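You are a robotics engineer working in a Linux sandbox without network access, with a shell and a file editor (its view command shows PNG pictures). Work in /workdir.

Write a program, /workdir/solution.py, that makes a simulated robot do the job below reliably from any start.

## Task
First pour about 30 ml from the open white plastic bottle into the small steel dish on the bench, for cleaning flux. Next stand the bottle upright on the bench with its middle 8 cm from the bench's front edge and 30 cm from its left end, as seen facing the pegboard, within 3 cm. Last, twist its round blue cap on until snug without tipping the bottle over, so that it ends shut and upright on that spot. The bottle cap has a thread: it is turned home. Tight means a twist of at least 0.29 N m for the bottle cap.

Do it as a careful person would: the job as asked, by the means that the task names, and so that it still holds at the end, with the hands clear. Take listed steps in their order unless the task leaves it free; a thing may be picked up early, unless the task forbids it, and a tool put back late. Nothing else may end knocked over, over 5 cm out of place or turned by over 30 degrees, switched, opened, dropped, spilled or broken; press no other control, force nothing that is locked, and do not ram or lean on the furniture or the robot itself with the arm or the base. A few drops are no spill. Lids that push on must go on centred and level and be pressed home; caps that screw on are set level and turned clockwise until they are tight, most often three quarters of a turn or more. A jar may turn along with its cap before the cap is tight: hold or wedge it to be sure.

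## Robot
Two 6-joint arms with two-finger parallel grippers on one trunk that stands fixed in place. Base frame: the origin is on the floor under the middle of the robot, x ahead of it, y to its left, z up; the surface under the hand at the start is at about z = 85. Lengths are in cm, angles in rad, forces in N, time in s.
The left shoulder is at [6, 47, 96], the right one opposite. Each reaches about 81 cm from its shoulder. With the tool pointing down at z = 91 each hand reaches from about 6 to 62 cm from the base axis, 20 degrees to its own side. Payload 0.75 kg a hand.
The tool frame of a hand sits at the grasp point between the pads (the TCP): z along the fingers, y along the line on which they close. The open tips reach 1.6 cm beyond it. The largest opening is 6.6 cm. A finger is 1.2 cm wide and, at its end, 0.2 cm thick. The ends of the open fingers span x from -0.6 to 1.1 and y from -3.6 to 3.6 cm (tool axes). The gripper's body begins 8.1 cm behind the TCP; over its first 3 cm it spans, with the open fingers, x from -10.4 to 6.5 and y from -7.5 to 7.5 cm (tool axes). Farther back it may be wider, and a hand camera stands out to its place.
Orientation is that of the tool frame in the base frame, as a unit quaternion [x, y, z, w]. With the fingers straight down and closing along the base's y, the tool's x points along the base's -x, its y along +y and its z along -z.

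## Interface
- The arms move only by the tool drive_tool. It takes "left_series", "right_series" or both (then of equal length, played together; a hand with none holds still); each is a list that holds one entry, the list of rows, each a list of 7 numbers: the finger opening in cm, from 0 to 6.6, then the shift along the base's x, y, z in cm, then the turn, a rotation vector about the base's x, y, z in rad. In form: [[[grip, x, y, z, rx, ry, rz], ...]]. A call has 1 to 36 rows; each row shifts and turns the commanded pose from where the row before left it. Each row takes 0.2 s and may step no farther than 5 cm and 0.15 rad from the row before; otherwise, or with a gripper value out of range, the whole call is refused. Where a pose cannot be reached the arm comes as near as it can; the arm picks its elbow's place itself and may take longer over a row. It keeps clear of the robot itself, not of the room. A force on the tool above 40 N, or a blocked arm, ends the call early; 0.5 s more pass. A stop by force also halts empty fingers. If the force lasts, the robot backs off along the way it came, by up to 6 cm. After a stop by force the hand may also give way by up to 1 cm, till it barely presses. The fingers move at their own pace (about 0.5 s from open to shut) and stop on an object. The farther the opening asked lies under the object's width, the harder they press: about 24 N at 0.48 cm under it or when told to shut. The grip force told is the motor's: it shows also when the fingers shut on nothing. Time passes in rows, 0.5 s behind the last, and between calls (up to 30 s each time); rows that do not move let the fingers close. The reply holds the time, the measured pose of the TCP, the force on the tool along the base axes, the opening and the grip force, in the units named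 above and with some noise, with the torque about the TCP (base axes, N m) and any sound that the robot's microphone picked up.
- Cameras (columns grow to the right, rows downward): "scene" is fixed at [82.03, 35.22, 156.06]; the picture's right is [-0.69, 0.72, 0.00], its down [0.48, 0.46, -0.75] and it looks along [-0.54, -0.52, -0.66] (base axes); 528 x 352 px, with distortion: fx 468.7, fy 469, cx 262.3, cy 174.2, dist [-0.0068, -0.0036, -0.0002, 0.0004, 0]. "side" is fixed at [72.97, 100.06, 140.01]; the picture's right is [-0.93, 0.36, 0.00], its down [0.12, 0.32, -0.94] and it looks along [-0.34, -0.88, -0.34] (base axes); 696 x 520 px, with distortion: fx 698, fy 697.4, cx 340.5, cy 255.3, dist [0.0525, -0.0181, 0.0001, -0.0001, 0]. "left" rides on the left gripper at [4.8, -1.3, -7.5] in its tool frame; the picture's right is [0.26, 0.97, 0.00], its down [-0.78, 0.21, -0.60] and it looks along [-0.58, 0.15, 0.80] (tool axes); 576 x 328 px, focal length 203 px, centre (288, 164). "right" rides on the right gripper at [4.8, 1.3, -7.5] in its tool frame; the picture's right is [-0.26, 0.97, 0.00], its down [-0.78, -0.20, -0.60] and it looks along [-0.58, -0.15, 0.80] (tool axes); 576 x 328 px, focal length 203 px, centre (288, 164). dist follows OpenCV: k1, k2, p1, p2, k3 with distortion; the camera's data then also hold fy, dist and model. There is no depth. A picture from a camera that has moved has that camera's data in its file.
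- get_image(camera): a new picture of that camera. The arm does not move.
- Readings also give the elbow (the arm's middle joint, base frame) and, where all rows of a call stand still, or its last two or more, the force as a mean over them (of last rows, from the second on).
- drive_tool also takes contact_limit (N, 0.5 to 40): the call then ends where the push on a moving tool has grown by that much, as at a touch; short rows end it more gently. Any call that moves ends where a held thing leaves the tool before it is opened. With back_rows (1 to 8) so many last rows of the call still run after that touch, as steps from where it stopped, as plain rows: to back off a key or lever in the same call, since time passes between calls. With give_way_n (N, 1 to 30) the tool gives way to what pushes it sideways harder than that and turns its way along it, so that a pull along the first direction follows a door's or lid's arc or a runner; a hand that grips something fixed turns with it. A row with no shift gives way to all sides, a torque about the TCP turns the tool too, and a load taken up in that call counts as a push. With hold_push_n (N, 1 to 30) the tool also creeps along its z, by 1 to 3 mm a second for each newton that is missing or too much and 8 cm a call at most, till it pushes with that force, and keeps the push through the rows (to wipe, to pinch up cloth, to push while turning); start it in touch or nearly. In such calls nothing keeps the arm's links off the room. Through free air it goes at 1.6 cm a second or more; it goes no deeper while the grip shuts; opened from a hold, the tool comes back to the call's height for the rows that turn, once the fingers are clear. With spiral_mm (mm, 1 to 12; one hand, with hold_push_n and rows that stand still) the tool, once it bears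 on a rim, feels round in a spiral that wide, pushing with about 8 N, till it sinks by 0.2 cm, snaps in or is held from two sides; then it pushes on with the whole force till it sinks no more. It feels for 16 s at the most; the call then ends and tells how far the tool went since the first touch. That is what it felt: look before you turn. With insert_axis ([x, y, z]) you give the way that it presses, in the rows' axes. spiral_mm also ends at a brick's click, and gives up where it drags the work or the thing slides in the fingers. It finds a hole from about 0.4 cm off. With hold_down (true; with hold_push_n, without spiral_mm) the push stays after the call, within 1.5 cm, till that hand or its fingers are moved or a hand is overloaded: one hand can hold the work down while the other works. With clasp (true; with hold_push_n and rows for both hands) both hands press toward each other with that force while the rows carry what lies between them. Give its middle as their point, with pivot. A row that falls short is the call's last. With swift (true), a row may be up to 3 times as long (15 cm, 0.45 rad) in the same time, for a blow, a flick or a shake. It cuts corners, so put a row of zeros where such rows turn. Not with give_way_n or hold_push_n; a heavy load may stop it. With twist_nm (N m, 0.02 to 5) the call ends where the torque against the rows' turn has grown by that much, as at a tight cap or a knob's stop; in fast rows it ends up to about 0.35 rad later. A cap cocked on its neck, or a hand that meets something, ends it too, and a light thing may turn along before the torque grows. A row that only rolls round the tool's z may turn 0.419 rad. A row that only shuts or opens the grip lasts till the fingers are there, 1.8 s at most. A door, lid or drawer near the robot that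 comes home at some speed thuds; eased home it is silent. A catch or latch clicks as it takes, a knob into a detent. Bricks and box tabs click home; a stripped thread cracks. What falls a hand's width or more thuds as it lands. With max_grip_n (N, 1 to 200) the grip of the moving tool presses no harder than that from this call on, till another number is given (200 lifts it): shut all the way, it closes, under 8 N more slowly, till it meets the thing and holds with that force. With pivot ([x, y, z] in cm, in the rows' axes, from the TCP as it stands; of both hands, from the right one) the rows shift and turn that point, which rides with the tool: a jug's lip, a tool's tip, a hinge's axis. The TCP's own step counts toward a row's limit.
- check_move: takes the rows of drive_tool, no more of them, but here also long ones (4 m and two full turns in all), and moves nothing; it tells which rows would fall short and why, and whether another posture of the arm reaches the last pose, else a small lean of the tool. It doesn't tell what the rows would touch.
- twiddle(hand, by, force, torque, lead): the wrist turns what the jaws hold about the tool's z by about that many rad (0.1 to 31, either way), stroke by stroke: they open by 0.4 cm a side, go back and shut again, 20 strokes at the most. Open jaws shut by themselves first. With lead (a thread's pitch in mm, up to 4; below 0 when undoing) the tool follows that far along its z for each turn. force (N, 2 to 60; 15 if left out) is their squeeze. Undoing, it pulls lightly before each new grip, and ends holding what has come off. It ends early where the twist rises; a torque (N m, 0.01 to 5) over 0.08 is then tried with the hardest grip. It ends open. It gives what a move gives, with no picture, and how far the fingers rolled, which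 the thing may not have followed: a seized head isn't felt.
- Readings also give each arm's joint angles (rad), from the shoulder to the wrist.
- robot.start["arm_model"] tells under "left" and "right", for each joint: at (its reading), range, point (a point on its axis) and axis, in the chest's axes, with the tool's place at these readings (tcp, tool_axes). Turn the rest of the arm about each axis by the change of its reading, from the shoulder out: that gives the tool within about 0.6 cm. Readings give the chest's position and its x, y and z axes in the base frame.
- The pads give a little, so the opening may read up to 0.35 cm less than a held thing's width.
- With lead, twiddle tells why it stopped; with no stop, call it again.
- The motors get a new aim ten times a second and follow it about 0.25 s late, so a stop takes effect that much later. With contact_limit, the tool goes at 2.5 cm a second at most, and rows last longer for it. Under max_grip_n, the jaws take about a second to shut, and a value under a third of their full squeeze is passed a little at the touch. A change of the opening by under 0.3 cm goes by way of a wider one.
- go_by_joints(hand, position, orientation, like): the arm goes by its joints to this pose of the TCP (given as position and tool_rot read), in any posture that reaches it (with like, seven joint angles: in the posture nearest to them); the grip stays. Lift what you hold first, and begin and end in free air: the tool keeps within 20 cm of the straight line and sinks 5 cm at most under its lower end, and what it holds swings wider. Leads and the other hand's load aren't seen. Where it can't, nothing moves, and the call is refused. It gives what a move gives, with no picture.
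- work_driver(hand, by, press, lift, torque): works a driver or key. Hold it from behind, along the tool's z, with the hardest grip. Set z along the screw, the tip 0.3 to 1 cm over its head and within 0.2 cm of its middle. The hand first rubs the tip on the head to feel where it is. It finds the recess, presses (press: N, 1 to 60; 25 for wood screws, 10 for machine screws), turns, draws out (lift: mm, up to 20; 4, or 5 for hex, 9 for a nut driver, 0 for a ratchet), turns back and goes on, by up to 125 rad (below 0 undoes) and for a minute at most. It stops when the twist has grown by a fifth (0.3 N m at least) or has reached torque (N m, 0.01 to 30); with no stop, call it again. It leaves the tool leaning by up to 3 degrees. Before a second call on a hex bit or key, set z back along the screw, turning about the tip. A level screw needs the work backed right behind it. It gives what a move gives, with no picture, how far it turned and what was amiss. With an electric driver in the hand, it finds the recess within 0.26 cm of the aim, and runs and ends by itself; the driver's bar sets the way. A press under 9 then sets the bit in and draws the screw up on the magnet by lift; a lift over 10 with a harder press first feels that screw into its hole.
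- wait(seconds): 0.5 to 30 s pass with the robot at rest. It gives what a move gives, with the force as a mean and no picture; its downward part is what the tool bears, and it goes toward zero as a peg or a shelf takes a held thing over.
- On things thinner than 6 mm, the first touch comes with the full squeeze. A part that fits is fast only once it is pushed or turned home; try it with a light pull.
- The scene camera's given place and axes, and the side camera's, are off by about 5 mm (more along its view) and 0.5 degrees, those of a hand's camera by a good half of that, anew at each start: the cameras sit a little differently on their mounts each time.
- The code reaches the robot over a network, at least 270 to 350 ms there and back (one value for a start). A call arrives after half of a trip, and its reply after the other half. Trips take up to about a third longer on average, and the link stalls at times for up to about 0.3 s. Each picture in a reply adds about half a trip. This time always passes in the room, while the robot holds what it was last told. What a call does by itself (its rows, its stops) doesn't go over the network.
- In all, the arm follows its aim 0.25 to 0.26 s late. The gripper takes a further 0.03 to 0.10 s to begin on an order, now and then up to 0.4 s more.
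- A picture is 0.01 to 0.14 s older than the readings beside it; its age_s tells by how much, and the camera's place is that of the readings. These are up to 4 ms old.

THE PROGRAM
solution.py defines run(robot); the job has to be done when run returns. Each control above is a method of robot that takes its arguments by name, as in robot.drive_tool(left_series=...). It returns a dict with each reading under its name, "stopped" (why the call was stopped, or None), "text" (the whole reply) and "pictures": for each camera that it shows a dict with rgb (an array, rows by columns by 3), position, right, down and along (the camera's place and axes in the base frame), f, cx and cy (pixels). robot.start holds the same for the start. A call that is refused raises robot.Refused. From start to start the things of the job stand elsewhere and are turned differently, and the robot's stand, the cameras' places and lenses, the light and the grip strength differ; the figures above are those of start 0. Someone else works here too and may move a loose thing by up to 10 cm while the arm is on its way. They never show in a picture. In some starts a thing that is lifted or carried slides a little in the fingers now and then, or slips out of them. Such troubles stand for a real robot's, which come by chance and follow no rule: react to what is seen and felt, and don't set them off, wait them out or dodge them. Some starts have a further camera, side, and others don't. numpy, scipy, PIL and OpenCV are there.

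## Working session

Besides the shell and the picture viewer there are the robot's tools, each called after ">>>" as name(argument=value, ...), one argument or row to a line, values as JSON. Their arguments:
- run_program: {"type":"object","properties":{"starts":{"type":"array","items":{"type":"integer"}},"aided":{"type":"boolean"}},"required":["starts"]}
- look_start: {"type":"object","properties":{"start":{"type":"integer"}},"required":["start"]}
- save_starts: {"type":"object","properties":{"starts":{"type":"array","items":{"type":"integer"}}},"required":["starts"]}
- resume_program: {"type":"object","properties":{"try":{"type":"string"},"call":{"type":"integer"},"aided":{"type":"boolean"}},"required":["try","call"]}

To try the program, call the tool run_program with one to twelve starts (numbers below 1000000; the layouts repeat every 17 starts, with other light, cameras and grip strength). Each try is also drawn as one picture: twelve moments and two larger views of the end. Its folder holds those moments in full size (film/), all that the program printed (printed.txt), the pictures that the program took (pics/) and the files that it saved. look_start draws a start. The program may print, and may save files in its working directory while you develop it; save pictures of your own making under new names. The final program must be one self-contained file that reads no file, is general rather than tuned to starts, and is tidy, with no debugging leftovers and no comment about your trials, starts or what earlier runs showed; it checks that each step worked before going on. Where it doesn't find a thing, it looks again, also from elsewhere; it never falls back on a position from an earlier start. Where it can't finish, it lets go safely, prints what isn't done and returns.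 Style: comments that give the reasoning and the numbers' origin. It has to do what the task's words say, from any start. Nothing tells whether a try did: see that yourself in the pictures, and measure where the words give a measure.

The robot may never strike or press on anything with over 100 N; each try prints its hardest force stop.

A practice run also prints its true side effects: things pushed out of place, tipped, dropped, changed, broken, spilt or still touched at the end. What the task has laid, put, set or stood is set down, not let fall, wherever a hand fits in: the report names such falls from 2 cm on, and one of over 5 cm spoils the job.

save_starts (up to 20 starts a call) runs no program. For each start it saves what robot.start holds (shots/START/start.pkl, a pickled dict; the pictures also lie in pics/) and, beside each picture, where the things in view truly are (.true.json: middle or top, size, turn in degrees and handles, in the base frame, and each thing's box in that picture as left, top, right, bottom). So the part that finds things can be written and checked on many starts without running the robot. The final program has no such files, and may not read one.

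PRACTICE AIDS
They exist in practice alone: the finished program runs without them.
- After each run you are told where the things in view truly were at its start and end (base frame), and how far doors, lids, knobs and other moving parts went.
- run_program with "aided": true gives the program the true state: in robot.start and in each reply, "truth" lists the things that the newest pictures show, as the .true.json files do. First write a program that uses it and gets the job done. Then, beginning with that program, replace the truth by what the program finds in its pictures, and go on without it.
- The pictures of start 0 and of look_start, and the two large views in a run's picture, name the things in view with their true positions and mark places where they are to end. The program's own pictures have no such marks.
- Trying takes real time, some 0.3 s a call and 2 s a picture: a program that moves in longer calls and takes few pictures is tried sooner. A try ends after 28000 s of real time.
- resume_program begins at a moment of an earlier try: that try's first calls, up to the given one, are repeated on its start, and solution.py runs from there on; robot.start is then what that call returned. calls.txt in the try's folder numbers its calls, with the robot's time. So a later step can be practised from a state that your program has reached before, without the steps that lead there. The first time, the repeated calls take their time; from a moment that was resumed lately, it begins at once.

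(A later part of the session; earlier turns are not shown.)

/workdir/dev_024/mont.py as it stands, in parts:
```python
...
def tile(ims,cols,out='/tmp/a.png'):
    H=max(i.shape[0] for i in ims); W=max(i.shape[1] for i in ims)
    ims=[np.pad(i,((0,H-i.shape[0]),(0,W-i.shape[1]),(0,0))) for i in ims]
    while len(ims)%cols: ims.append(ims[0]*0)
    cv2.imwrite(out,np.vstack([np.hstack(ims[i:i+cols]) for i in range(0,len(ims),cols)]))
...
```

>>> run_program(
  starts=[712,713,714,715,716,800,803,806,807,810,812,815],
)

```text
start 712: the program ran to its end; ended at 407 s after 251 calls; force stops 0; side effects: none; picture: runs/048_start712/film.png
truly, at the start (base frame, cm): alcohol bottle middle [32.3, 2.8, 91.4], turned 25.0 degrees; steel dish middle [30.5, 18.2, 86.6], turned 81.0 degrees; bench left end top [41.0, 5.0, 85.0], turned -90.0 degrees; bottle cap middle [30.0, -15.0, 85.8], turned -90.0 degrees; flux brush middle [49.2, 7.9, 86.0], turned -86.0 degrees; spare memory chip middle [50.2, -11.5, 85.8], turned -95.0 degrees; windowed chip middle [50.3, -17.2, 85.9], turned -92.0 degrees; chip tray middle [52.2, -15.0, 85.4], turned -90.0 degrees; spare memory chip middle [54.2, -11.5, 85.8], turned -86.0 degrees; windowed chip middle [54.1, -17.2, 85.9], turned -87.0 degrees; tester socket lever middle [53.5, -26.0, 90.1], turned to 0.0 degrees (shut 0.0, open 85.0); cartridge middle [60.9, 4.8, 86.0], turned -93.0 degrees; cartridge middle [60.9, -2.7, 86.0], turned -85.0 degrees; test key middle [54.2, -32.0, 87.8], slid to -0.0 (shut 0.0, open 0.2); block battery middle [60.2, -21.4, 85.8], turned -6.0 degrees; memory chip tester middle [56.8, -29.0, 87.2], turned -90.0 degrees
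truly, at the end (base frame, cm): alcohol bottle middle [29.9, -4.5, 91.4], turned 25.0 degrees; steel dish middle [30.5, 18.2, 86.6], turned 81.0 degrees; bench left end top [41.0, 5.0, 85.0], turned -90.0 degrees; bottle cap middle [29.9, -4.5, 97.4], turned 77.0 degrees; tester socket lever middle [53.5, -26.0, 90.1], turned to 0.0 degrees (shut 0.0, open 85.0); test key middle [54.2, -32.0, 87.8], slid to -0.0 (shut 0.0, open 0.2); windowed chip middle [50.3, -17.2, 85.9], turned -92.0 degrees; spare memory chip middle [50.2, -11.5, 85.8], turned -95.0 degrees; memory chip tester middle [56.8, -29.0, 87.2], turned -90.0 degrees; chip tray middle [52.2, -15.0, 85.4], turned -90.0 degrees; windowed chip middle [54.1, -17.2, 85.9], turned -87.0 degrees; flux brush middle [49.2, 7.9, 86.0], turned -86.0 degrees; spare memory chip middle [54.2, -11.5, 85.8], turned -86.0 degrees
truly, parts that move: tester socket lever turns from 0 (shut) to 85 (open) degrees: 0 at the start, 0 to 0 on the way, 0 at the end; test key slides from 0 (shut) to 2 (open) mm: -0 at the start, -0 to -0 on the way, -0 at the end
Done: about 29 ml are poured, the bottle stands on its spot, and its cap is tight.

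start 713: the program ran to its end; ended at 437 s after 250 calls; force stops 0; side effects: none; picture: runs/048_start713/film.png
truly, at the start (base frame, cm): alcohol bottle middle [41.8, 9.1, 91.4], turned -78.0 degrees; steel dish middle [29.5, 22.1, 86.6], turned 128.0 degrees; bench left end top [41.0, 10.0, 85.0], turned -90.0 degrees; bottle cap middle [30.0, -10.0, 85.8], turned -90.0 degrees; flux brush middle [49.2, 16.4, 86.0], turned -86.0 degrees; spare memory chip middle [50.2, -6.5, 85.8], turned -95.0 degrees; windowed chip middle [50.3, -12.2, 85.9], turned -92.0 degrees; chip tray middle [52.2, -10.0, 85.4], turned -90.0 degrees; tester socket lever middle [53.5, -21.1, 90.1], turned to 0.0 degrees (shut 0.0, open 85.0); spare memory chip middle [54.2, -6.5, 85.8], turned -86.0 degrees; windowed chip middle [54.1, -12.2, 85.9], turned -87.0 degrees; test key middle [54.2, -27.0, 87.8], slid to -0.0 (shut 0.0, open 0.2); cartridge middle [60.9, 9.8, 86.0], turned -93.0 degrees; memory chip tester middle [56.7, -24.0, 87.2], turned -90.0 degrees; block battery middle [60.1, -16.4, 85.8], turned -6.0 degrees; cartridge middle [60.9, 2.3, 86.0], turned -85.0 degrees
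truly, at the end (base frame, cm): alcohol bottle middle [29.5, -0.6, 91.4], turned -83.0 degrees; steel dish middle [29.5, 22.1, 86.6], turned 128.0 degrees; bench left end top [41.0, 10.0, 85.0], turned -90.0 degrees; bottle cap middle [29.5, -0.6, 97.4], turned -91.0 degrees; tester socket lever middle [53.5, -21.1, 90.1], turned to 0.0 degrees (shut 0.0, open 85.0); test key middle [54.2, -27.0, 87.8], slid to -0.0 (shut 0.0, open 0.2); flux brush middle [49.2, 16.4, 86.0], turned -86.0 degrees; windowed chip middle [50.3, -12.2, 85.9], turned -92.0 degrees; memory chip tester middle [56.7, -24.0, 87.2], turned -90.0 degrees; windowed chip middle [54.1, -12.2, 85.9], turned -87.0 degrees; chip tray middle [52.2, -10.0, 85.4], turned -90.0 degrees; spare memory chip middle [50.2, -6.5, 85.8], turned -95.0 degrees
truly, parts that move: tester socket lever turns from 0 (shut) to 85 (open) degrees: 0 at the start, 0 to 0 on the way, 0 at the end; test key slides from 0 (shut) to 2 (open) mm: -0 at the start, -0 to -0 on the way, -0 at the end; eraser start key slides from 0 (shut) to 2 (open) mm: -0 at the start, -0 to -0 on the way, -0 at the end; eraser drawer slides from 0 (shut) to 85 (open) mm: 0 at the start, 0 to 0 on the way, 0 at the end
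Done: about 31 ml are poured, the bottle stands on its spot, and its cap is tight.

start 714: the program ran to its end; ended at 421 s after 261 calls; force stops 0; side effects: none; picture: runs/048_start714/film.png
truly, at the start (base frame, cm): alcohol bottle middle [48.3, -4.0, 91.4], turned 78.0 degrees; steel dish middle [37.6, 10.8, 86.6], turned -155.0 degrees; bench left end top [46.0, 0.0, 85.0], turned -90.0 degrees; bottle cap middle [35.0, -20.0, 85.8], turned -90.0 degrees; spare memory chip middle [55.2, -16.5, 85.8], turned -95.0 degrees; windowed chip middle [55.3, -22.2, 85.9], turned -92.0 degrees; flux brush middle [54.2, -3.2, 86.0], turned -86.0 degrees; chip tray middle [57.2, -20.0, 85.4], turned -90.0 degrees; tester socket lever middle [58.5, -31.0, 90.1], turned to 0.0 degrees (shut 0.0, open 85.0); spare memory chip middle [59.2, -16.5, 85.8], turned -86.0 degrees; windowed chip middle [59.1, -22.2, 85.9], turned -87.0 degrees; test key middle [59.2, -37.0, 87.8], slid to -0.0 (shut 0.0, open 0.2); memory chip tester middle [61.8, -34.0, 87.2], turned -90.0 degrees; block battery middle [65.2, -26.4, 85.8], turned -6.0 degrees; cartridge middle [65.9, -7.7, 86.0], turned -85.0 degrees; block battery middle [67.0, -33.0, 88.8], turned -90.0 degrees
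truly, at the end (base frame, cm): alcohol bottle middle [35.0, -9.9, 91.4], turned 75.0 degrees; steel dish middle [37.6, 10.8, 86.6], turned -155.0 degrees; bench left end top [46.0, 0.0, 85.0], turned -90.0 degrees; bottle cap middle [35.0, -9.9, 97.4], turned 68.0 degrees; tester socket lever middle [58.5, -31.0, 90.1], turned to 0.0 degrees (shut 0.0, open 85.0); windowed chip middle [55.3, -22.2, 85.9], turned -92.0 degrees; spare memory chip middle [55.2, -16.5, 85.8], turned -95.0 degrees; test key middle [59.2, -37.0, 87.8], slid to -0.0 (shut 0.0, open 0.2); chip tray middle [57.2, -20.0, 85.4], turned -90.0 degrees
truly, parts that move: tester socket lever turns from 0 (shut) to 85 (open) degrees: 0 at the start, 0 to 0 on the way, 0 at the end; test key slides from 0 (shut) to 2 (open) mm: -0 at the start, -0 to -0 on the way, -0 at the end; eraser start key slides from 0 (shut) to 2 (open) mm: -0 at the start, -0 to -0 on the way, -0 at the end; eraser drawer slides from 0 (shut) to 85 (open) mm: 0 at the start, 0 to 0 on the way, 0 at the end
Done: about 29 ml are poured, the bottle stands on its spot, and its cap is tight.

start 715: the program ran to its end; ended at 448 s after 260 calls; force stops 0; side effects: none; picture: runs/048_start715/film.png
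truly, at the start (base frame, cm): alcohol bottle middle [41.1, 3.0, 91.4], turned -84.0 degrees; steel dish middle [42.1, 20.4, 86.6], turned 90.0 degrees; bench left end top [46.0, 5.0, 85.0], turned -90.0 degrees; bottle cap middle [35.0, -15.0, 85.8], turned -90.0 degrees; flux brush middle [54.2, 14.0, 86.0], turned -86.0 degrees; spare memory chip middle [55.2, -11.5, 85.8], turned -95.0 degrees; windowed chip middle [55.3, -17.2, 85.9], turned -92.0 degrees; chip tray middle [57.2, -15.0, 85.4], turned -90.0 degrees; spare memory chip middle [59.2, -11.5, 85.8], turned -86.0 degrees; tester socket lever middle [58.5, -26.1, 90.1], turned to 0.0 degrees (shut 0.0, open 85.0); windowed chip middle [59.1, -17.2, 85.9], turned -87.0 degrees
truly, at the end (base frame, cm): alcohol bottle middle [35.3, -4.7, 91.4], turned -94.0 degrees; steel dish middle [42.1, 20.4, 86.6], turned 90.0 degrees; bench left end top [46.0, 5.0, 85.0], turned -90.0 degrees; bottle cap middle [35.3, -4.7, 97.4], turned 78.0 degrees; tester socket lever middle [58.5, -26.1, 90.1], turned to 0.0 degrees (shut 0.0, open 85.0); windowed chip middle [55.3, -17.2, 85.9], turned -92.0 degrees; test key middle [59.2, -32.0, 87.8], slid to -0.0 (shut 0.0, open 0.2); flux brush middle [54.2, 14.0, 86.0], turned -86.0 degrees
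truly, parts that move: tester socket lever turns from 0 (shut) to 85 (open) degrees: 0 at the start, 0 to 0 on the way, 0 at the end; test key slides from 0 (shut) to 2 (open) mm: -0 at the start, -0 to -0 on the way, -0 at the end
Done: about 33 ml are poured, the bottle stands on its spot, and its cap is tight.

start 716: the program ran to its end; ended at 390 s after 233 calls; force stops 0; side effects: none; picture: runs/048_start716/film.png
truly, at the start (base frame, cm): alcohol bottle middle [28.4, 8.2, 91.4], turned 166.0 degrees; steel dish middle [40.8, 14.9, 86.6], turned 1.0 degrees; bench left end top [41.0, 5.0, 85.0], turned -90.0 degrees; bottle cap middle [30.0, -15.0, 85.8], turned -90.0 degrees; flux brush middle [49.2, 12.5, 86.0], turned -86.0 degrees; spare memory chip middle [50.2, -11.5, 85.8], turned -95.0 degrees; windowed chip middle [50.3, -17.2, 85.9], turned -92.0 degrees; chip tray middle [52.2, -15.0, 85.4], turned -90.0 degrees; tester socket lever middle [53.5, -26.1, 90.1], turned to 0.0 degrees (shut 0.0, open 85.0); spare memory chip middle [54.2, -11.5, 85.8], turned -86.0 degrees; windowed chip middle [54.1, -17.2, 85.9], turned -87.0 degrees; cartridge middle [60.9, 4.8, 86.0], turned -93.0 degrees; test key middle [54.2, -32.0, 87.8], slid to -0.0 (shut 0.0, open 0.2); cartridge middle [60.9, -2.7, 86.0], turned -85.0 degrees; memory chip tester middle [56.7, -29.0, 87.2], turned -90.0 degrees; block battery middle [60.1, -21.4, 85.8], turned -6.0 degrees
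truly, at the end (base frame, cm): alcohol bottle middle [30.6, -5.3, 91.4], turned 173.0 degrees; steel dish middle [40.8, 14.9, 86.6], turned 1.0 degrees; bench left end top [41.0, 5.0, 85.0], turned -90.0 degrees; bottle cap middle [30.6, -5.3, 97.4], turned 84.0 degrees; tester socket lever middle [53.5, -26.1, 90.1], turned to 0.0 degrees (shut 0.0, open 85.0); test key middle [54.2, -32.0, 87.8], slid to -0.0 (shut 0.0, open 0.2); windowed chip middle [50.3, -17.2, 85.9], turned -92.0 degrees; spare memory chip middle [50.2, -11.5, 85.8], turned -95.0 degrees; memory chip tester middle [56.7, -29.0, 87.2], turned -90.0 degrees; chip tray middle [52.2, -15.0, 85.4], turned -90.0 degrees; flux brush middle [49.2, 12.5, 86.0], turned -86.0 degrees; windowed chip middle [54.1, -17.2, 85.9], turned -87.0 degrees; spare memory chip middle [54.2, -11.5, 85.8], turned -86.0 degrees; block battery middle [62.0, -28.1, 88.8], turned -90.0 degrees
truly, parts that move: tester socket lever turns from 0 (shut) to 85 (open) degrees: 0 at the start, 0 to 0 on the way, 0 at the end; test key slides from 0 (shut) to 2 (open) mm: -0 at the start, -0 to -0 on the way, -0 at the end; eraser start key slides from 0 (shut) to 2 (open) mm: -0 at the start, -0 to -0 on the way, -0 at the end
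Done: about 32 ml are poured, the bottle stands on its spot, and its cap is tight.

start 800: the program ran to its end; ended at 406 s after 256 calls; force stops 0; side effects: none; picture: runs/048_start800/film.png
truly, at the start (base frame, cm): alcohol bottle middle [41.1, 3.0, 91.4], turned -84.0 degrees; steel dish middle [42.1, 20.4, 86.6], turned 90.0 degrees; bench left end top [46.0, 5.0, 85.0], turned -90.0 degrees; bottle cap middle [35.0, -15.0, 85.8], turned -90.0 degrees; flux brush middle [54.2, 14.0, 86.0], turned -86.0 degrees; spare memory chip middle [55.2, -11.5, 85.8], turned -95.0 degrees; windowed chip middle [55.3, -17.2, 85.9], turned -92.0 degrees; chip tray middle [57.2, -15.0, 85.4], turned -90.0 degrees; spare memory chip middle [59.2, -11.5, 85.8], turned -86.0 degrees; tester socket lever middle [58.5, -26.1, 90.1], turned to 0.0 degrees (shut 0.0, open 85.0); windowed chip middle [59.1, -17.2, 85.9], turned -87.0 degrees; test key middle [59.2, -32.0, 87.8], slid to -0.0 (shut 0.0, open 0.2)
truly, at the end (base frame, cm): alcohol bottle middle [35.0, -4.9, 91.4], turned -86.0 degrees; steel dish middle [42.1, 20.4, 86.6], turned 90.0 degrees; bench left end top [46.0, 5.0, 85.0], turned -90.0 degrees; bottle cap middle [35.0, -4.9, 97.4], turned 74.0 degrees; tester socket lever middle [58.5, -26.1, 90.1], turned to 0.0 degrees (shut 0.0, open 85.0); windowed chip middle [55.3, -17.2, 85.9], turned -92.0 degrees; test key middle [59.2, -32.0, 87.8], slid to -0.0 (shut 0.0, open 0.2); flux brush middle [54.2, 14.0, 86.0], turned -86.0 degrees
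truly, parts that move: tester socket lever turns from 0 (shut) to 85 (open) degrees: 0 at the start, 0 to 0 on the way, 0 at the end; test key slides from 0 (shut) to 2 (open) mm: -0 at the start, -0 to -0 on the way, -0 at the end
Done: about 31 ml are poured, the bottle stands on its spot, and its cap is tight.

start 803: the program ran to its end; ended at 375 s after 244 calls; force stops 0; side effects: none; picture: runs/048_start803/film.png
truly, at the start (base frame, cm): alcohol bottle middle [42.1, -8.4, 91.4], turned -153.0 degrees; steel dish middle [42.6, 13.4, 86.6], turned 84.0 degrees; bench left end top [41.0, 5.0, 85.0], turned -90.0 degrees; bottle cap middle [30.0, -15.0, 85.8], turned -90.0 degrees; windowed chip middle [50.3, -17.2, 85.9], turned -92.0 degrees; tester socket lever middle [53.5, -26.0, 90.1], turned to 0.0 degrees (shut 0.0, open 85.0); spare memory chip middle [50.2, -11.5, 85.8], turned -95.0 degrees; chip tray middle [52.2, -15.0, 85.4], turned -90.0 degrees; windowed chip middle [54.1, -17.2, 85.9], turned -87.0 degrees; spare memory chip middle [54.2, -11.5, 85.8], turned -86.0 degrees; test key middle [54.2, -32.0, 87.8], slid to -0.0 (shut 0.0, open 0.2); flux brush middle [54.2, 5.0, 86.0], turned -86.0 degrees; memory chip tester middle [56.8, -29.0, 87.2], turned -90.0 degrees; block battery middle [60.2, -21.4, 85.8], turned -6.0 degrees; block battery middle [62.0, -28.0, 88.8], turned -90.0 degrees; cartridge middle [60.9, 4.8, 86.0], turned -93.0 degrees
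truly, at the end (base frame, cm): alcohol bottle middle [30.3, -5.4, 91.4], turned -156.0 degrees; steel dish middle [42.6, 13.4, 86.6], turned 84.0 degrees; bench left end top [41.0, 5.0, 85.0], turned -90.0 degrees; bottle cap middle [30.3, -5.4, 97.4], turned 81.0 degrees; tester socket lever middle [53.5, -26.0, 90.1], turned to 0.0 degrees (shut 0.0, open 85.0); test key middle [54.2, -32.0, 87.8], slid to -0.0 (shut 0.0, open 0.2); windowed chip middle [50.3, -17.2, 85.9], turned -92.0 degrees; spare memory chip middle [50.2, -11.5, 85.8], turned -95.0 degrees; memory chip tester middle [56.8, -29.0, 87.2], turned -90.0 degrees; chip tray middle [52.2, -15.0, 85.4], turned -90.0 degrees; windowed chip middle [54.1, -17.2, 85.9], turned -87.0 degrees; spare memory chip middle [54.2, -11.5, 85.8], turned -86.0 degrees; block battery middle [62.0, -28.0, 88.8], turned -90.0 degrees
truly, parts that move: tester socket lever turns from 0 (shut) to 85 (open) degrees: 0 at the start, 0 to 0 on the way, 0 at the end; test key slides from 0 (shut) to 2 (open) mm: -0 at the start, -0 to -0 on the way, -0 at the end; eraser start key slides from 0 (shut) to 2 (open) mm: -0 at the start, -0 to -0 on the way, -0 at the end; eraser drawer slides from 0 (shut) to 85 (open) mm: 0 at the start, 0 to 0 on the way, 0 at the end
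Done: about 32 ml are poured, the bottle stands on its spot, and its cap is tight.

start 806: the program ran to its end; ended at 360 s after 219 calls; force stops 0; side effects: none; picture: runs/048_start806/film.png
truly, at the start (base frame, cm): alcohol bottle middle [31.0, 5.3, 91.4], turned 117.0 degrees; steel dish middle [41.8, 14.0, 86.6], turned 7.0 degrees; bench left end top [41.0, 5.0, 85.0], turned -90.0 degrees; bottle cap middle [30.0, -15.0, 85.8], turned -90.0 degrees; flux brush middle [49.2, 12.1, 86.0], turned -86.0 degrees; spare memory chip middle [50.2, -11.5, 85.8], turned -95.0 degrees; windowed chip middle [50.3, -17.2, 85.9], turned -92.0 degrees; chip tray middle [52.2, -15.0, 85.4], turned -90.0 degrees; tester socket lever middle [53.5, -26.1, 90.1], turned to 0.0 degrees (shut 0.0, open 85.0); spare memory chip middle [54.2, -11.5, 85.8], turned -86.0 degrees; windowed chip middle [54.1, -17.2, 85.9], turned -87.0 degrees; test key middle [54.2, -32.0, 87.8], slid to -0.0 (shut 0.0, open 0.2); cartridge middle [60.9, 4.8, 86.0], turned -93.0 degrees; memory chip tester middle [56.7, -29.0, 87.2], turned -90.0 degrees; block battery middle [60.1, -21.4, 85.8], turned -6.0 degrees; cartridge middle [60.9, -2.7, 86.0], turned -85.0 degrees
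truly, at the end (base frame, cm): alcohol bottle middle [30.1, -4.8, 91.4], turned 114.0 degrees; steel dish middle [41.8, 14.0, 86.6], turned 7.0 degrees; bench left end top [41.0, 5.0, 85.0], turned -90.0 degrees; bottle cap middle [30.1, -4.8, 97.4], turned 79.0 degrees; tester socket lever middle [53.5, -26.1, 90.1], turned to 0.0 degrees (shut 0.0, open 85.0); test key middle [54.2, -32.0, 87.8], slid to -0.0 (shut 0.0, open 0.2); windowed chip middle [50.3, -17.2, 85.9], turned -92.0 degrees; flux brush middle [49.2, 12.1, 86.0], turned -86.0 degrees; spare memory chip middle [50.2, -11.5, 85.8], turned -95.0 degrees; memory chip tester middle [56.7, -29.0, 87.2], turned -90.0 degrees; chip tray middle [52.2, -15.0, 85.4], turned -90.0 degrees; windowed chip middle [54.1, -17.2, 85.9], turned -87.0 degrees; spare memory chip middle [54.2, -11.5, 85.8], turned -86.0 degrees
truly, parts that move: tester socket lever turns from 0 (shut) to 85 (open) degrees: 0 at the start, 0 to 0 on the way, 0 at the end; test key slides from 0 (shut) to 2 (open) mm: -0 at the start, -0 to -0 on the way, -0 at the end; eraser start key slides from 0 (shut) to 2 (open) mm: -0 at the start, -0 to -0 on the way, -0 at the end; eraser drawer slides from 0 (shut) to 85 (open) mm: 0 at the start, 0 to 0 on the way, 0 at the end
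Done: about 32 ml are poured, the bottle stands on its spot, and its cap is tight.

start 807: the program ran to its end; ended at 392 s after 240 calls; force stops 0; side effects: none; picture: runs/048_start807/film.png
truly, at the start (base frame, cm): alcohol bottle middle [31.2, 5.2, 91.4], turned -95.0 degrees; steel dish middle [31.4, 14.9, 86.6], turned -29.0 degrees; bench left end top [41.0, 0.0, 85.0], turned -90.0 degrees; bottle cap middle [30.0, -20.0, 85.8], turned -90.0 degrees; spare memory chip middle [50.2, -16.5, 85.8], turned -95.0 degrees; windowed chip middle [50.3, -22.2, 85.9], turned -92.0 degrees; chip tray middle [52.2, -20.0, 85.4], turned -90.0 degrees; spare memory chip middle [54.2, -16.5, 85.8], turned -86.0 degrees; windowed chip middle [54.1, -22.2, 85.9], turned -87.0 degrees; flux brush middle [49.2, 8.4, 86.0], turned -86.0 degrees; test key middle [54.2, -37.0, 87.8], slid to -0.0 (shut 0.0, open 0.2); memory chip tester middle [56.8, -34.0, 87.2], turned -90.0 degrees; block battery middle [60.2, -26.4, 85.8], turned -6.0 degrees; cartridge middle [60.9, -7.7, 86.0], turned -85.0 degrees; block battery middle [62.0, -33.0, 88.8], turned -90.0 degrees; cartridge middle [60.9, -0.2, 86.0], turned -93.0 degrees
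truly, at the end (base frame, cm): alcohol bottle middle [30.6, -10.8, 91.4], turned -94.0 degrees; steel dish middle [31.4, 14.9, 86.6], turned -29.0 degrees; bench left end top [41.0, 0.0, 85.0], turned -90.0 degrees; bottle cap middle [30.6, -10.8, 97.4], turned 76.0 degrees; tester socket lever middle [53.5, -31.0, 90.1], turned to 0.0 degrees (shut 0.0, open 85.0); windowed chip middle [50.3, -22.2, 85.9], turned -92.0 degrees; spare memory chip middle [50.2, -16.5, 85.8], turned -95.0 degrees; chip tray middle [52.2, -20.0, 85.4], turned -90.0 degrees; windowed chip middle [54.1, -22.2, 85.9], turned -87.0 degrees; memory chip tester middle [56.8, -34.0, 87.2], turned -90.0 degrees; spare memory chip middle [54.2, -16.5, 85.8], turned -86.0 degrees; flux brush middle [49.2, 8.4, 86.0], turned -86.0 degrees
truly, parts that move: test key slides from 0 (shut) to 2 (open) mm: -0 at the start, -0 to -0 on the way, -0 at the end; tester socket lever turns from 0 (shut) to 85 (open) degrees: 0 at the start, 0 to 0 on the way, 0 at the end; eraser start key slides from 0 (shut) to 2 (open) mm: -0 at the start, -0 to -0 on the way, -0 at the end; eraser timer dial turns from 0 (shut) to 270 (open) degrees: 0 at the start, 0 to 0 on the way, 0 at the end
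Done: about 34 ml are poured, the bottle stands on its spot, and its cap is tight.

start 810: the program ran to its end; ended at 531 s after 310 calls; force stops 0; side effects: none; picture: runs/048_start810/film.png
truly, at the start (base frame, cm): alcohol bottle middle [41.5, 4.6, 91.4], turned 168.0 degrees; steel dish middle [29.9, 18.0, 86.6], turned -115.0 degrees; bench left end top [41.0, 5.0, 85.0], turned -90.0 degrees; bottle cap middle [30.0, -15.0, 85.8], turned -90.0 degrees; spare memory chip middle [50.2, -11.5, 85.8], turned -95.0 degrees; windowed chip middle [50.3, -17.2, 85.9], turned -92.0 degrees; chip tray middle [52.2, -15.0, 85.4], turned -90.0 degrees; flux brush middle [49.2, 10.8, 86.0], turned -86.0 degrees; spare memory chip middle [54.2, -11.5, 85.8], turned -86.0 degrees; tester socket lever middle [53.5, -26.1, 90.1], turned to 0.0 degrees (shut 0.0, open 85.0); windowed chip middle [54.1, -17.2, 85.9], turned -87.0 degrees; test key middle [54.2, -32.0, 87.8], slid to -0.0 (shut 0.0, open 0.2); cartridge middle [60.9, -2.7, 86.0], turned -85.0 degrees; memory chip tester middle [56.7, -29.0, 87.2], turned -90.0 degrees; block battery middle [60.1, -21.4, 85.8], turned -6.0 degrees; cartridge middle [60.9, 4.8, 86.0], turned -93.0 degrees
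truly, at the end (base frame, cm): alcohol bottle middle [30.2, -4.3, 91.4], turned 174.0 degrees; steel dish middle [29.9, 18.0, 86.6], turned -115.0 degrees; bench left end top [41.0, 5.0, 85.0], turned -90.0 degrees; bottle cap middle [30.2, -4.3, 97.4], turned 79.0 degrees; tester socket lever middle [53.5, -26.1, 90.1], turned to 0.0 degrees (shut 0.0, open 85.0); test key middle [54.2, -32.0, 87.8], slid to -0.0 (shut 0.0, open 0.2); windowed chip middle [50.3, -17.2, 85.9], turned -92.0 degrees; spare memory chip middle [50.2, -11.5, 85.8], turned -95.0 degrees; chip tray middle [52.2, -15.0, 85.4], turned -90.0 degrees; memory chip tester middle [56.7, -29.0, 87.2], turned -90.0 degrees; windowed chip middle [54.1, -17.2, 85.9], turned -87.0 degrees; flux brush middle [49.2, 10.8, 86.0], turned -86.0 degrees; spare memory chip middle [54.2, -11.5, 85.8], turned -86.0 degrees
truly, parts that move: tester socket lever turns from 0 (shut) to 85 (open) degrees: 0 at the start, 0 to 0 on the way, 0 at the end; test key slides from 0 (shut) to 2 (open) mm: -0 at the start, -0 to -0 on the way, -0 at the end; eraser start key slides from 0 (shut) to 2 (open) mm: -0 at the start, -0 to -0 on the way, -0 at the end; eraser drawer slides from 0 (shut) to 85 (open) mm: 0 at the start, 0 to 0 on the way, 0 at the end
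Starting afresh: the bottle slides in the left hand
Starting afresh: the bottle slides in the left hand
Done: about 34 ml are poured, the bottle stands on its spot, and its cap is tight.

start 812: the program ran to its end; ended at 414 s after 251 calls; force stops 0; side effects: none; picture: runs/048_start812/film.png
truly, at the start (base frame, cm): alcohol bottle middle [41.3, 13.8, 91.4], turned -39.0 degrees; steel dish middle [29.0, 16.1, 86.6], turned -92.0 degrees; bench left end top [41.0, 10.0, 85.0], turned -90.0 degrees; bottle cap middle [30.0, -10.0, 85.8], turned -90.0 degrees; flux brush middle [49.2, 13.1, 86.0], turned -86.0 degrees; spare memory chip middle [50.2, -6.5, 85.8], turned -95.0 degrees; windowed chip middle [50.3, -12.2, 85.9], turned -92.0 degrees; chip tray middle [52.2, -10.0, 85.4], turned -90.0 degrees; spare memory chip middle [54.2, -6.5, 85.8], turned -86.0 degrees; tester socket lever middle [53.5, -21.1, 90.1], turned to 0.0 degrees (shut 0.0, open 85.0); windowed chip middle [54.1, -12.2, 85.9], turned -87.0 degrees; cartridge middle [60.9, 9.8, 86.0], turned -93.0 degrees; test key middle [54.2, -27.0, 87.8], slid to -0.0 (shut 0.0, open 0.2); cartridge middle [60.9, 2.3, 86.0], turned -85.0 degrees; memory chip tester middle [56.7, -24.0, 87.2], turned -90.0 degrees; block battery middle [60.1, -16.4, 85.8], turned -6.0 degrees
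truly, at the end (base frame, cm): alcohol bottle middle [29.6, 0.0, 91.4], turned -75.0 degrees; steel dish middle [29.0, 16.1, 86.6], turned -92.0 degrees; bench left end top [41.0, 10.0, 85.0], turned -90.0 degrees; bottle cap middle [29.6, 0.0, 97.4], turned 73.0 degrees; tester socket lever middle [53.5, -21.1, 90.1], turned to 0.0 degrees (shut 0.0, open 85.0); test key middle [54.2, -27.0, 87.8], slid to -0.0 (shut 0.0, open 0.2); flux brush middle [49.2, 13.1, 86.0], turned -86.0 degrees; windowed chip middle [50.3, -12.2, 85.9], turned -92.0 degrees; memory chip tester middle [56.7, -24.0, 87.2], turned -90.0 degrees; windowed chip middle [54.1, -12.2, 85.9], turned -87.0 degrees; chip tray middle [52.2, -10.0, 85.4], turned -90.0 degrees; spare memory chip middle [50.2, -6.5, 85.8], turned -95.0 degrees
truly, parts that move: tester socket lever turns from 0 (shut) to 85 (open) degrees: 0 at the start, 0 to 0 on the way, 0 at the end; test key slides from 0 (shut) to 2 (open) mm: -0 at the start, -0 to -0 on the way, -0 at the end; eraser start key slides from 0 (shut) to 2 (open) mm: -0 at the start, -0 to -0 on the way, -0 at the end; eraser drawer slides from 0 (shut) to 85 (open) mm: 0 at the start, 0 to 0 on the way, 0 at the end
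Done: about 32 ml are poured, the bottle stands on its spot, and its cap is tight.

start 815: the program ran to its end; ended at 403 s after 252 calls; force stops 0; side effects: none; picture: runs/048_start815/film.png
truly, at the start (base frame, cm): alcohol bottle middle [41.8, 9.1, 91.4], turned -78.0 degrees; steel dish middle [29.5, 22.1, 86.6], turned 128.0 degrees; bench left end top [41.0, 10.0, 85.0], turned -90.0 degrees; bottle cap middle [30.0, -10.0, 85.8], turned -90.0 degrees; flux brush middle [49.2, 16.4, 86.0], turned -86.0 degrees; spare memory chip middle [50.2, -6.5, 85.8], turned -95.0 degrees; windowed chip middle [50.3, -12.2, 85.9], turned -92.0 degrees; chip tray middle [52.2, -10.0, 85.4], turned -90.0 degrees; spare memory chip middle [54.2, -6.5, 85.8], turned -86.0 degrees; tester socket lever middle [53.5, -21.0, 90.1], turned to 0.0 degrees (shut 0.0, open 85.0); windowed chip middle [54.1, -12.2, 85.9], turned -87.0 degrees; cartridge middle [60.9, 9.8, 86.0], turned -93.0 degrees; test key middle [54.2, -27.0, 87.8], slid to -0.0 (shut 0.0, open 0.2); memory chip tester middle [56.8, -24.0, 87.2], turned -90.0 degrees; block battery middle [60.2, -16.4, 85.8], turned -6.0 degrees; cartridge middle [60.9, 2.3, 86.0], turned -85.0 degrees
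truly, at the end (base frame, cm): alcohol bottle middle [29.4, -0.2, 91.4], turned -85.0 degrees; steel dish middle [29.5, 22.1, 86.6], turned 129.0 degrees; bench left end top [41.0, 10.0, 85.0], turned -90.0 degrees; bottle cap middle [29.4, -0.2, 97.4], turned 60.0 degrees; tester socket lever middle [53.5, -21.0, 90.1], turned to 0.0 degrees (shut 0.0, open 85.0); test key middle [54.2, -27.0, 87.8], slid to -0.0 (shut 0.0, open 0.2); flux brush middle [49.2, 16.4, 86.0], turned -86.0 degrees; windowed chip middle [50.3, -12.2, 85.9], turned -92.0 degrees; memory chip tester middle [56.8, -24.0, 87.2], turned -90.0 degrees; windowed chip middle [54.1, -12.2, 85.9], turned -87.0 degrees; chip tray middle [52.2, -10.0, 85.4], turned -90.0 degrees; spare memory chip middle [50.2, -6.5, 85.8], turned -95.0 degrees
truly, parts that move: tester socket lever turns from 0 (shut) to 85 (open) degrees: 0 at the start, 0 to 0 on the way, 0 at the end; test key slides from 0 (shut) to 2 (open) mm: -0 at the start, -0 to -0 on the way, -0 at the end; eraser start key slides from 0 (shut) to 2 (open) mm: -0 at the start, -0 to -0 on the way, -0 at the end; eraser drawer slides from 0 (shut) to 85 (open) mm: 0 at the start, 0 to 0 on the way, 0 at the end
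Done: about 33 ml are poured, the bottle stands on its spot, and its cap is tight.
```

```bash
cd /workdir; cmp solution.py dev/final_048.txt && cmp solution.py runs/048_start815/solution.py && echo same; python3 - <<'E'
import cv2,glob,sys,numpy as np
sys.path.insert(0,'dev'); from mont import tile
ims=[]
for d in sorted(glob.glob('runs/048_*')):
    im=cv2.imread(d+'/film.png')[600:1000,20:620]; im=cv2.resize(im,None,fx=.62,fy=.62,interpolation=cv2.INTER_AREA)
    cv2.putText(im,d[-3:],(4,16),0,.55,(0,255,255),2); ims.append(im)
tile(ims,4)
E
```

```text
same
```

View /tmp/a.png

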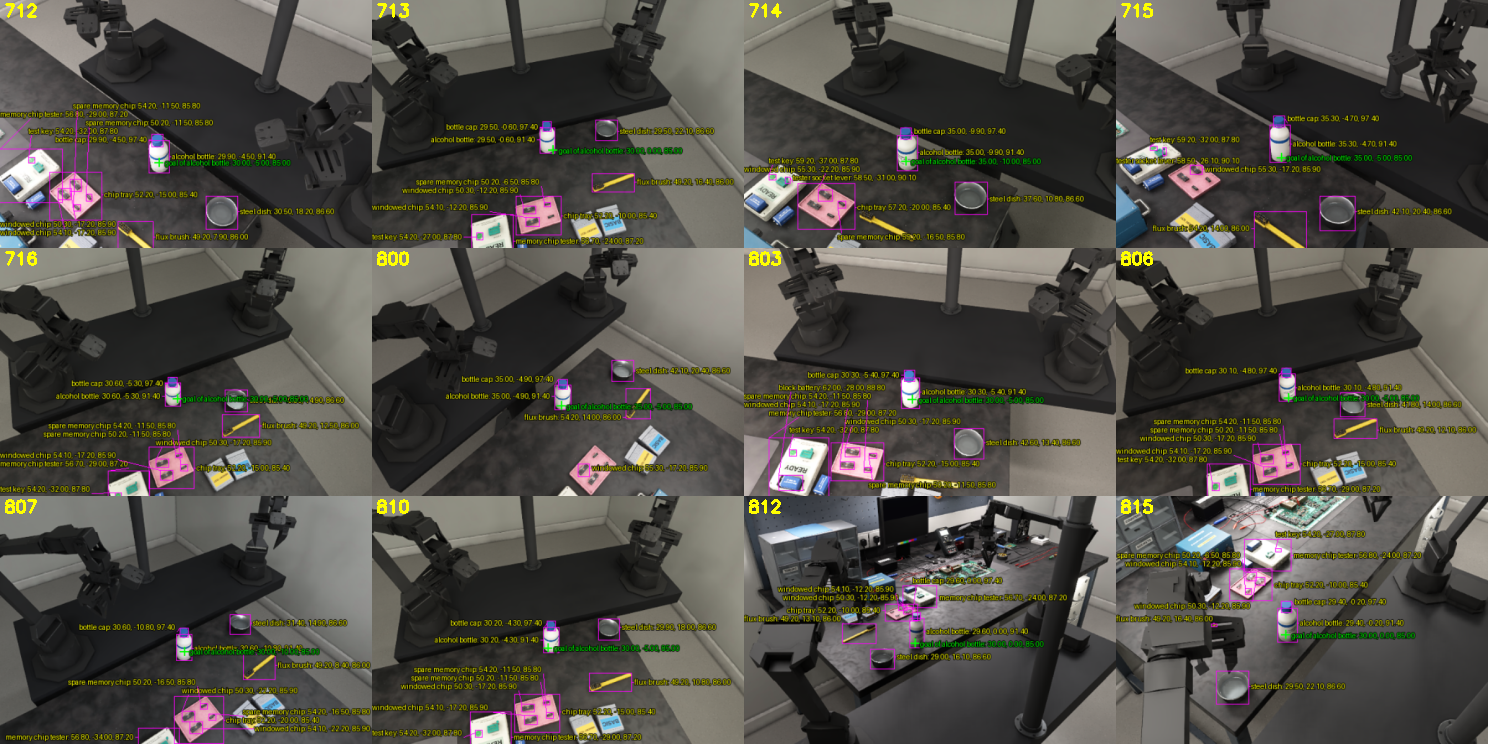

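View /workdir/runs/048_start810/film.png

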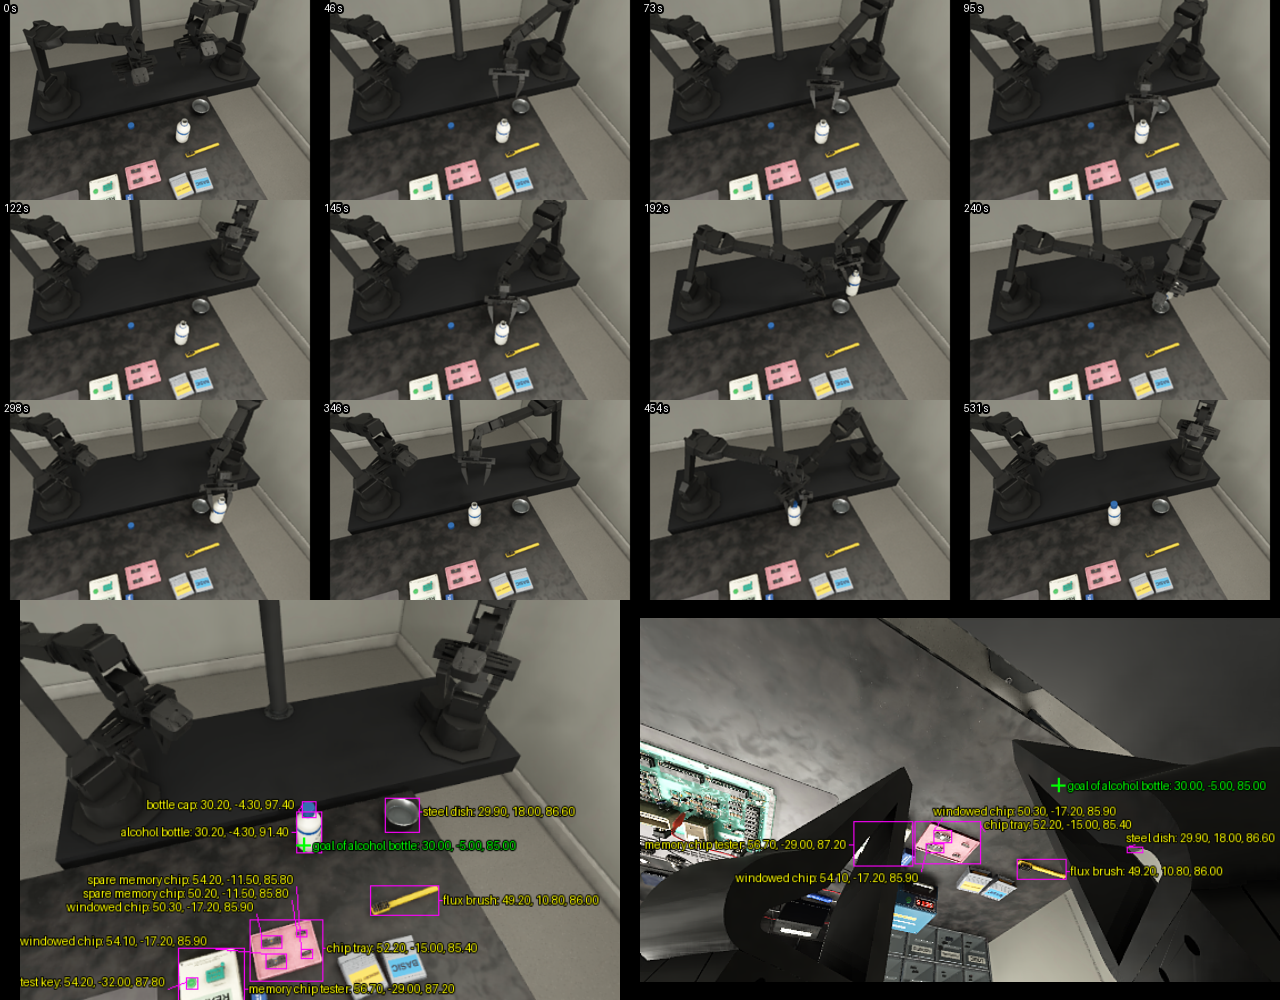

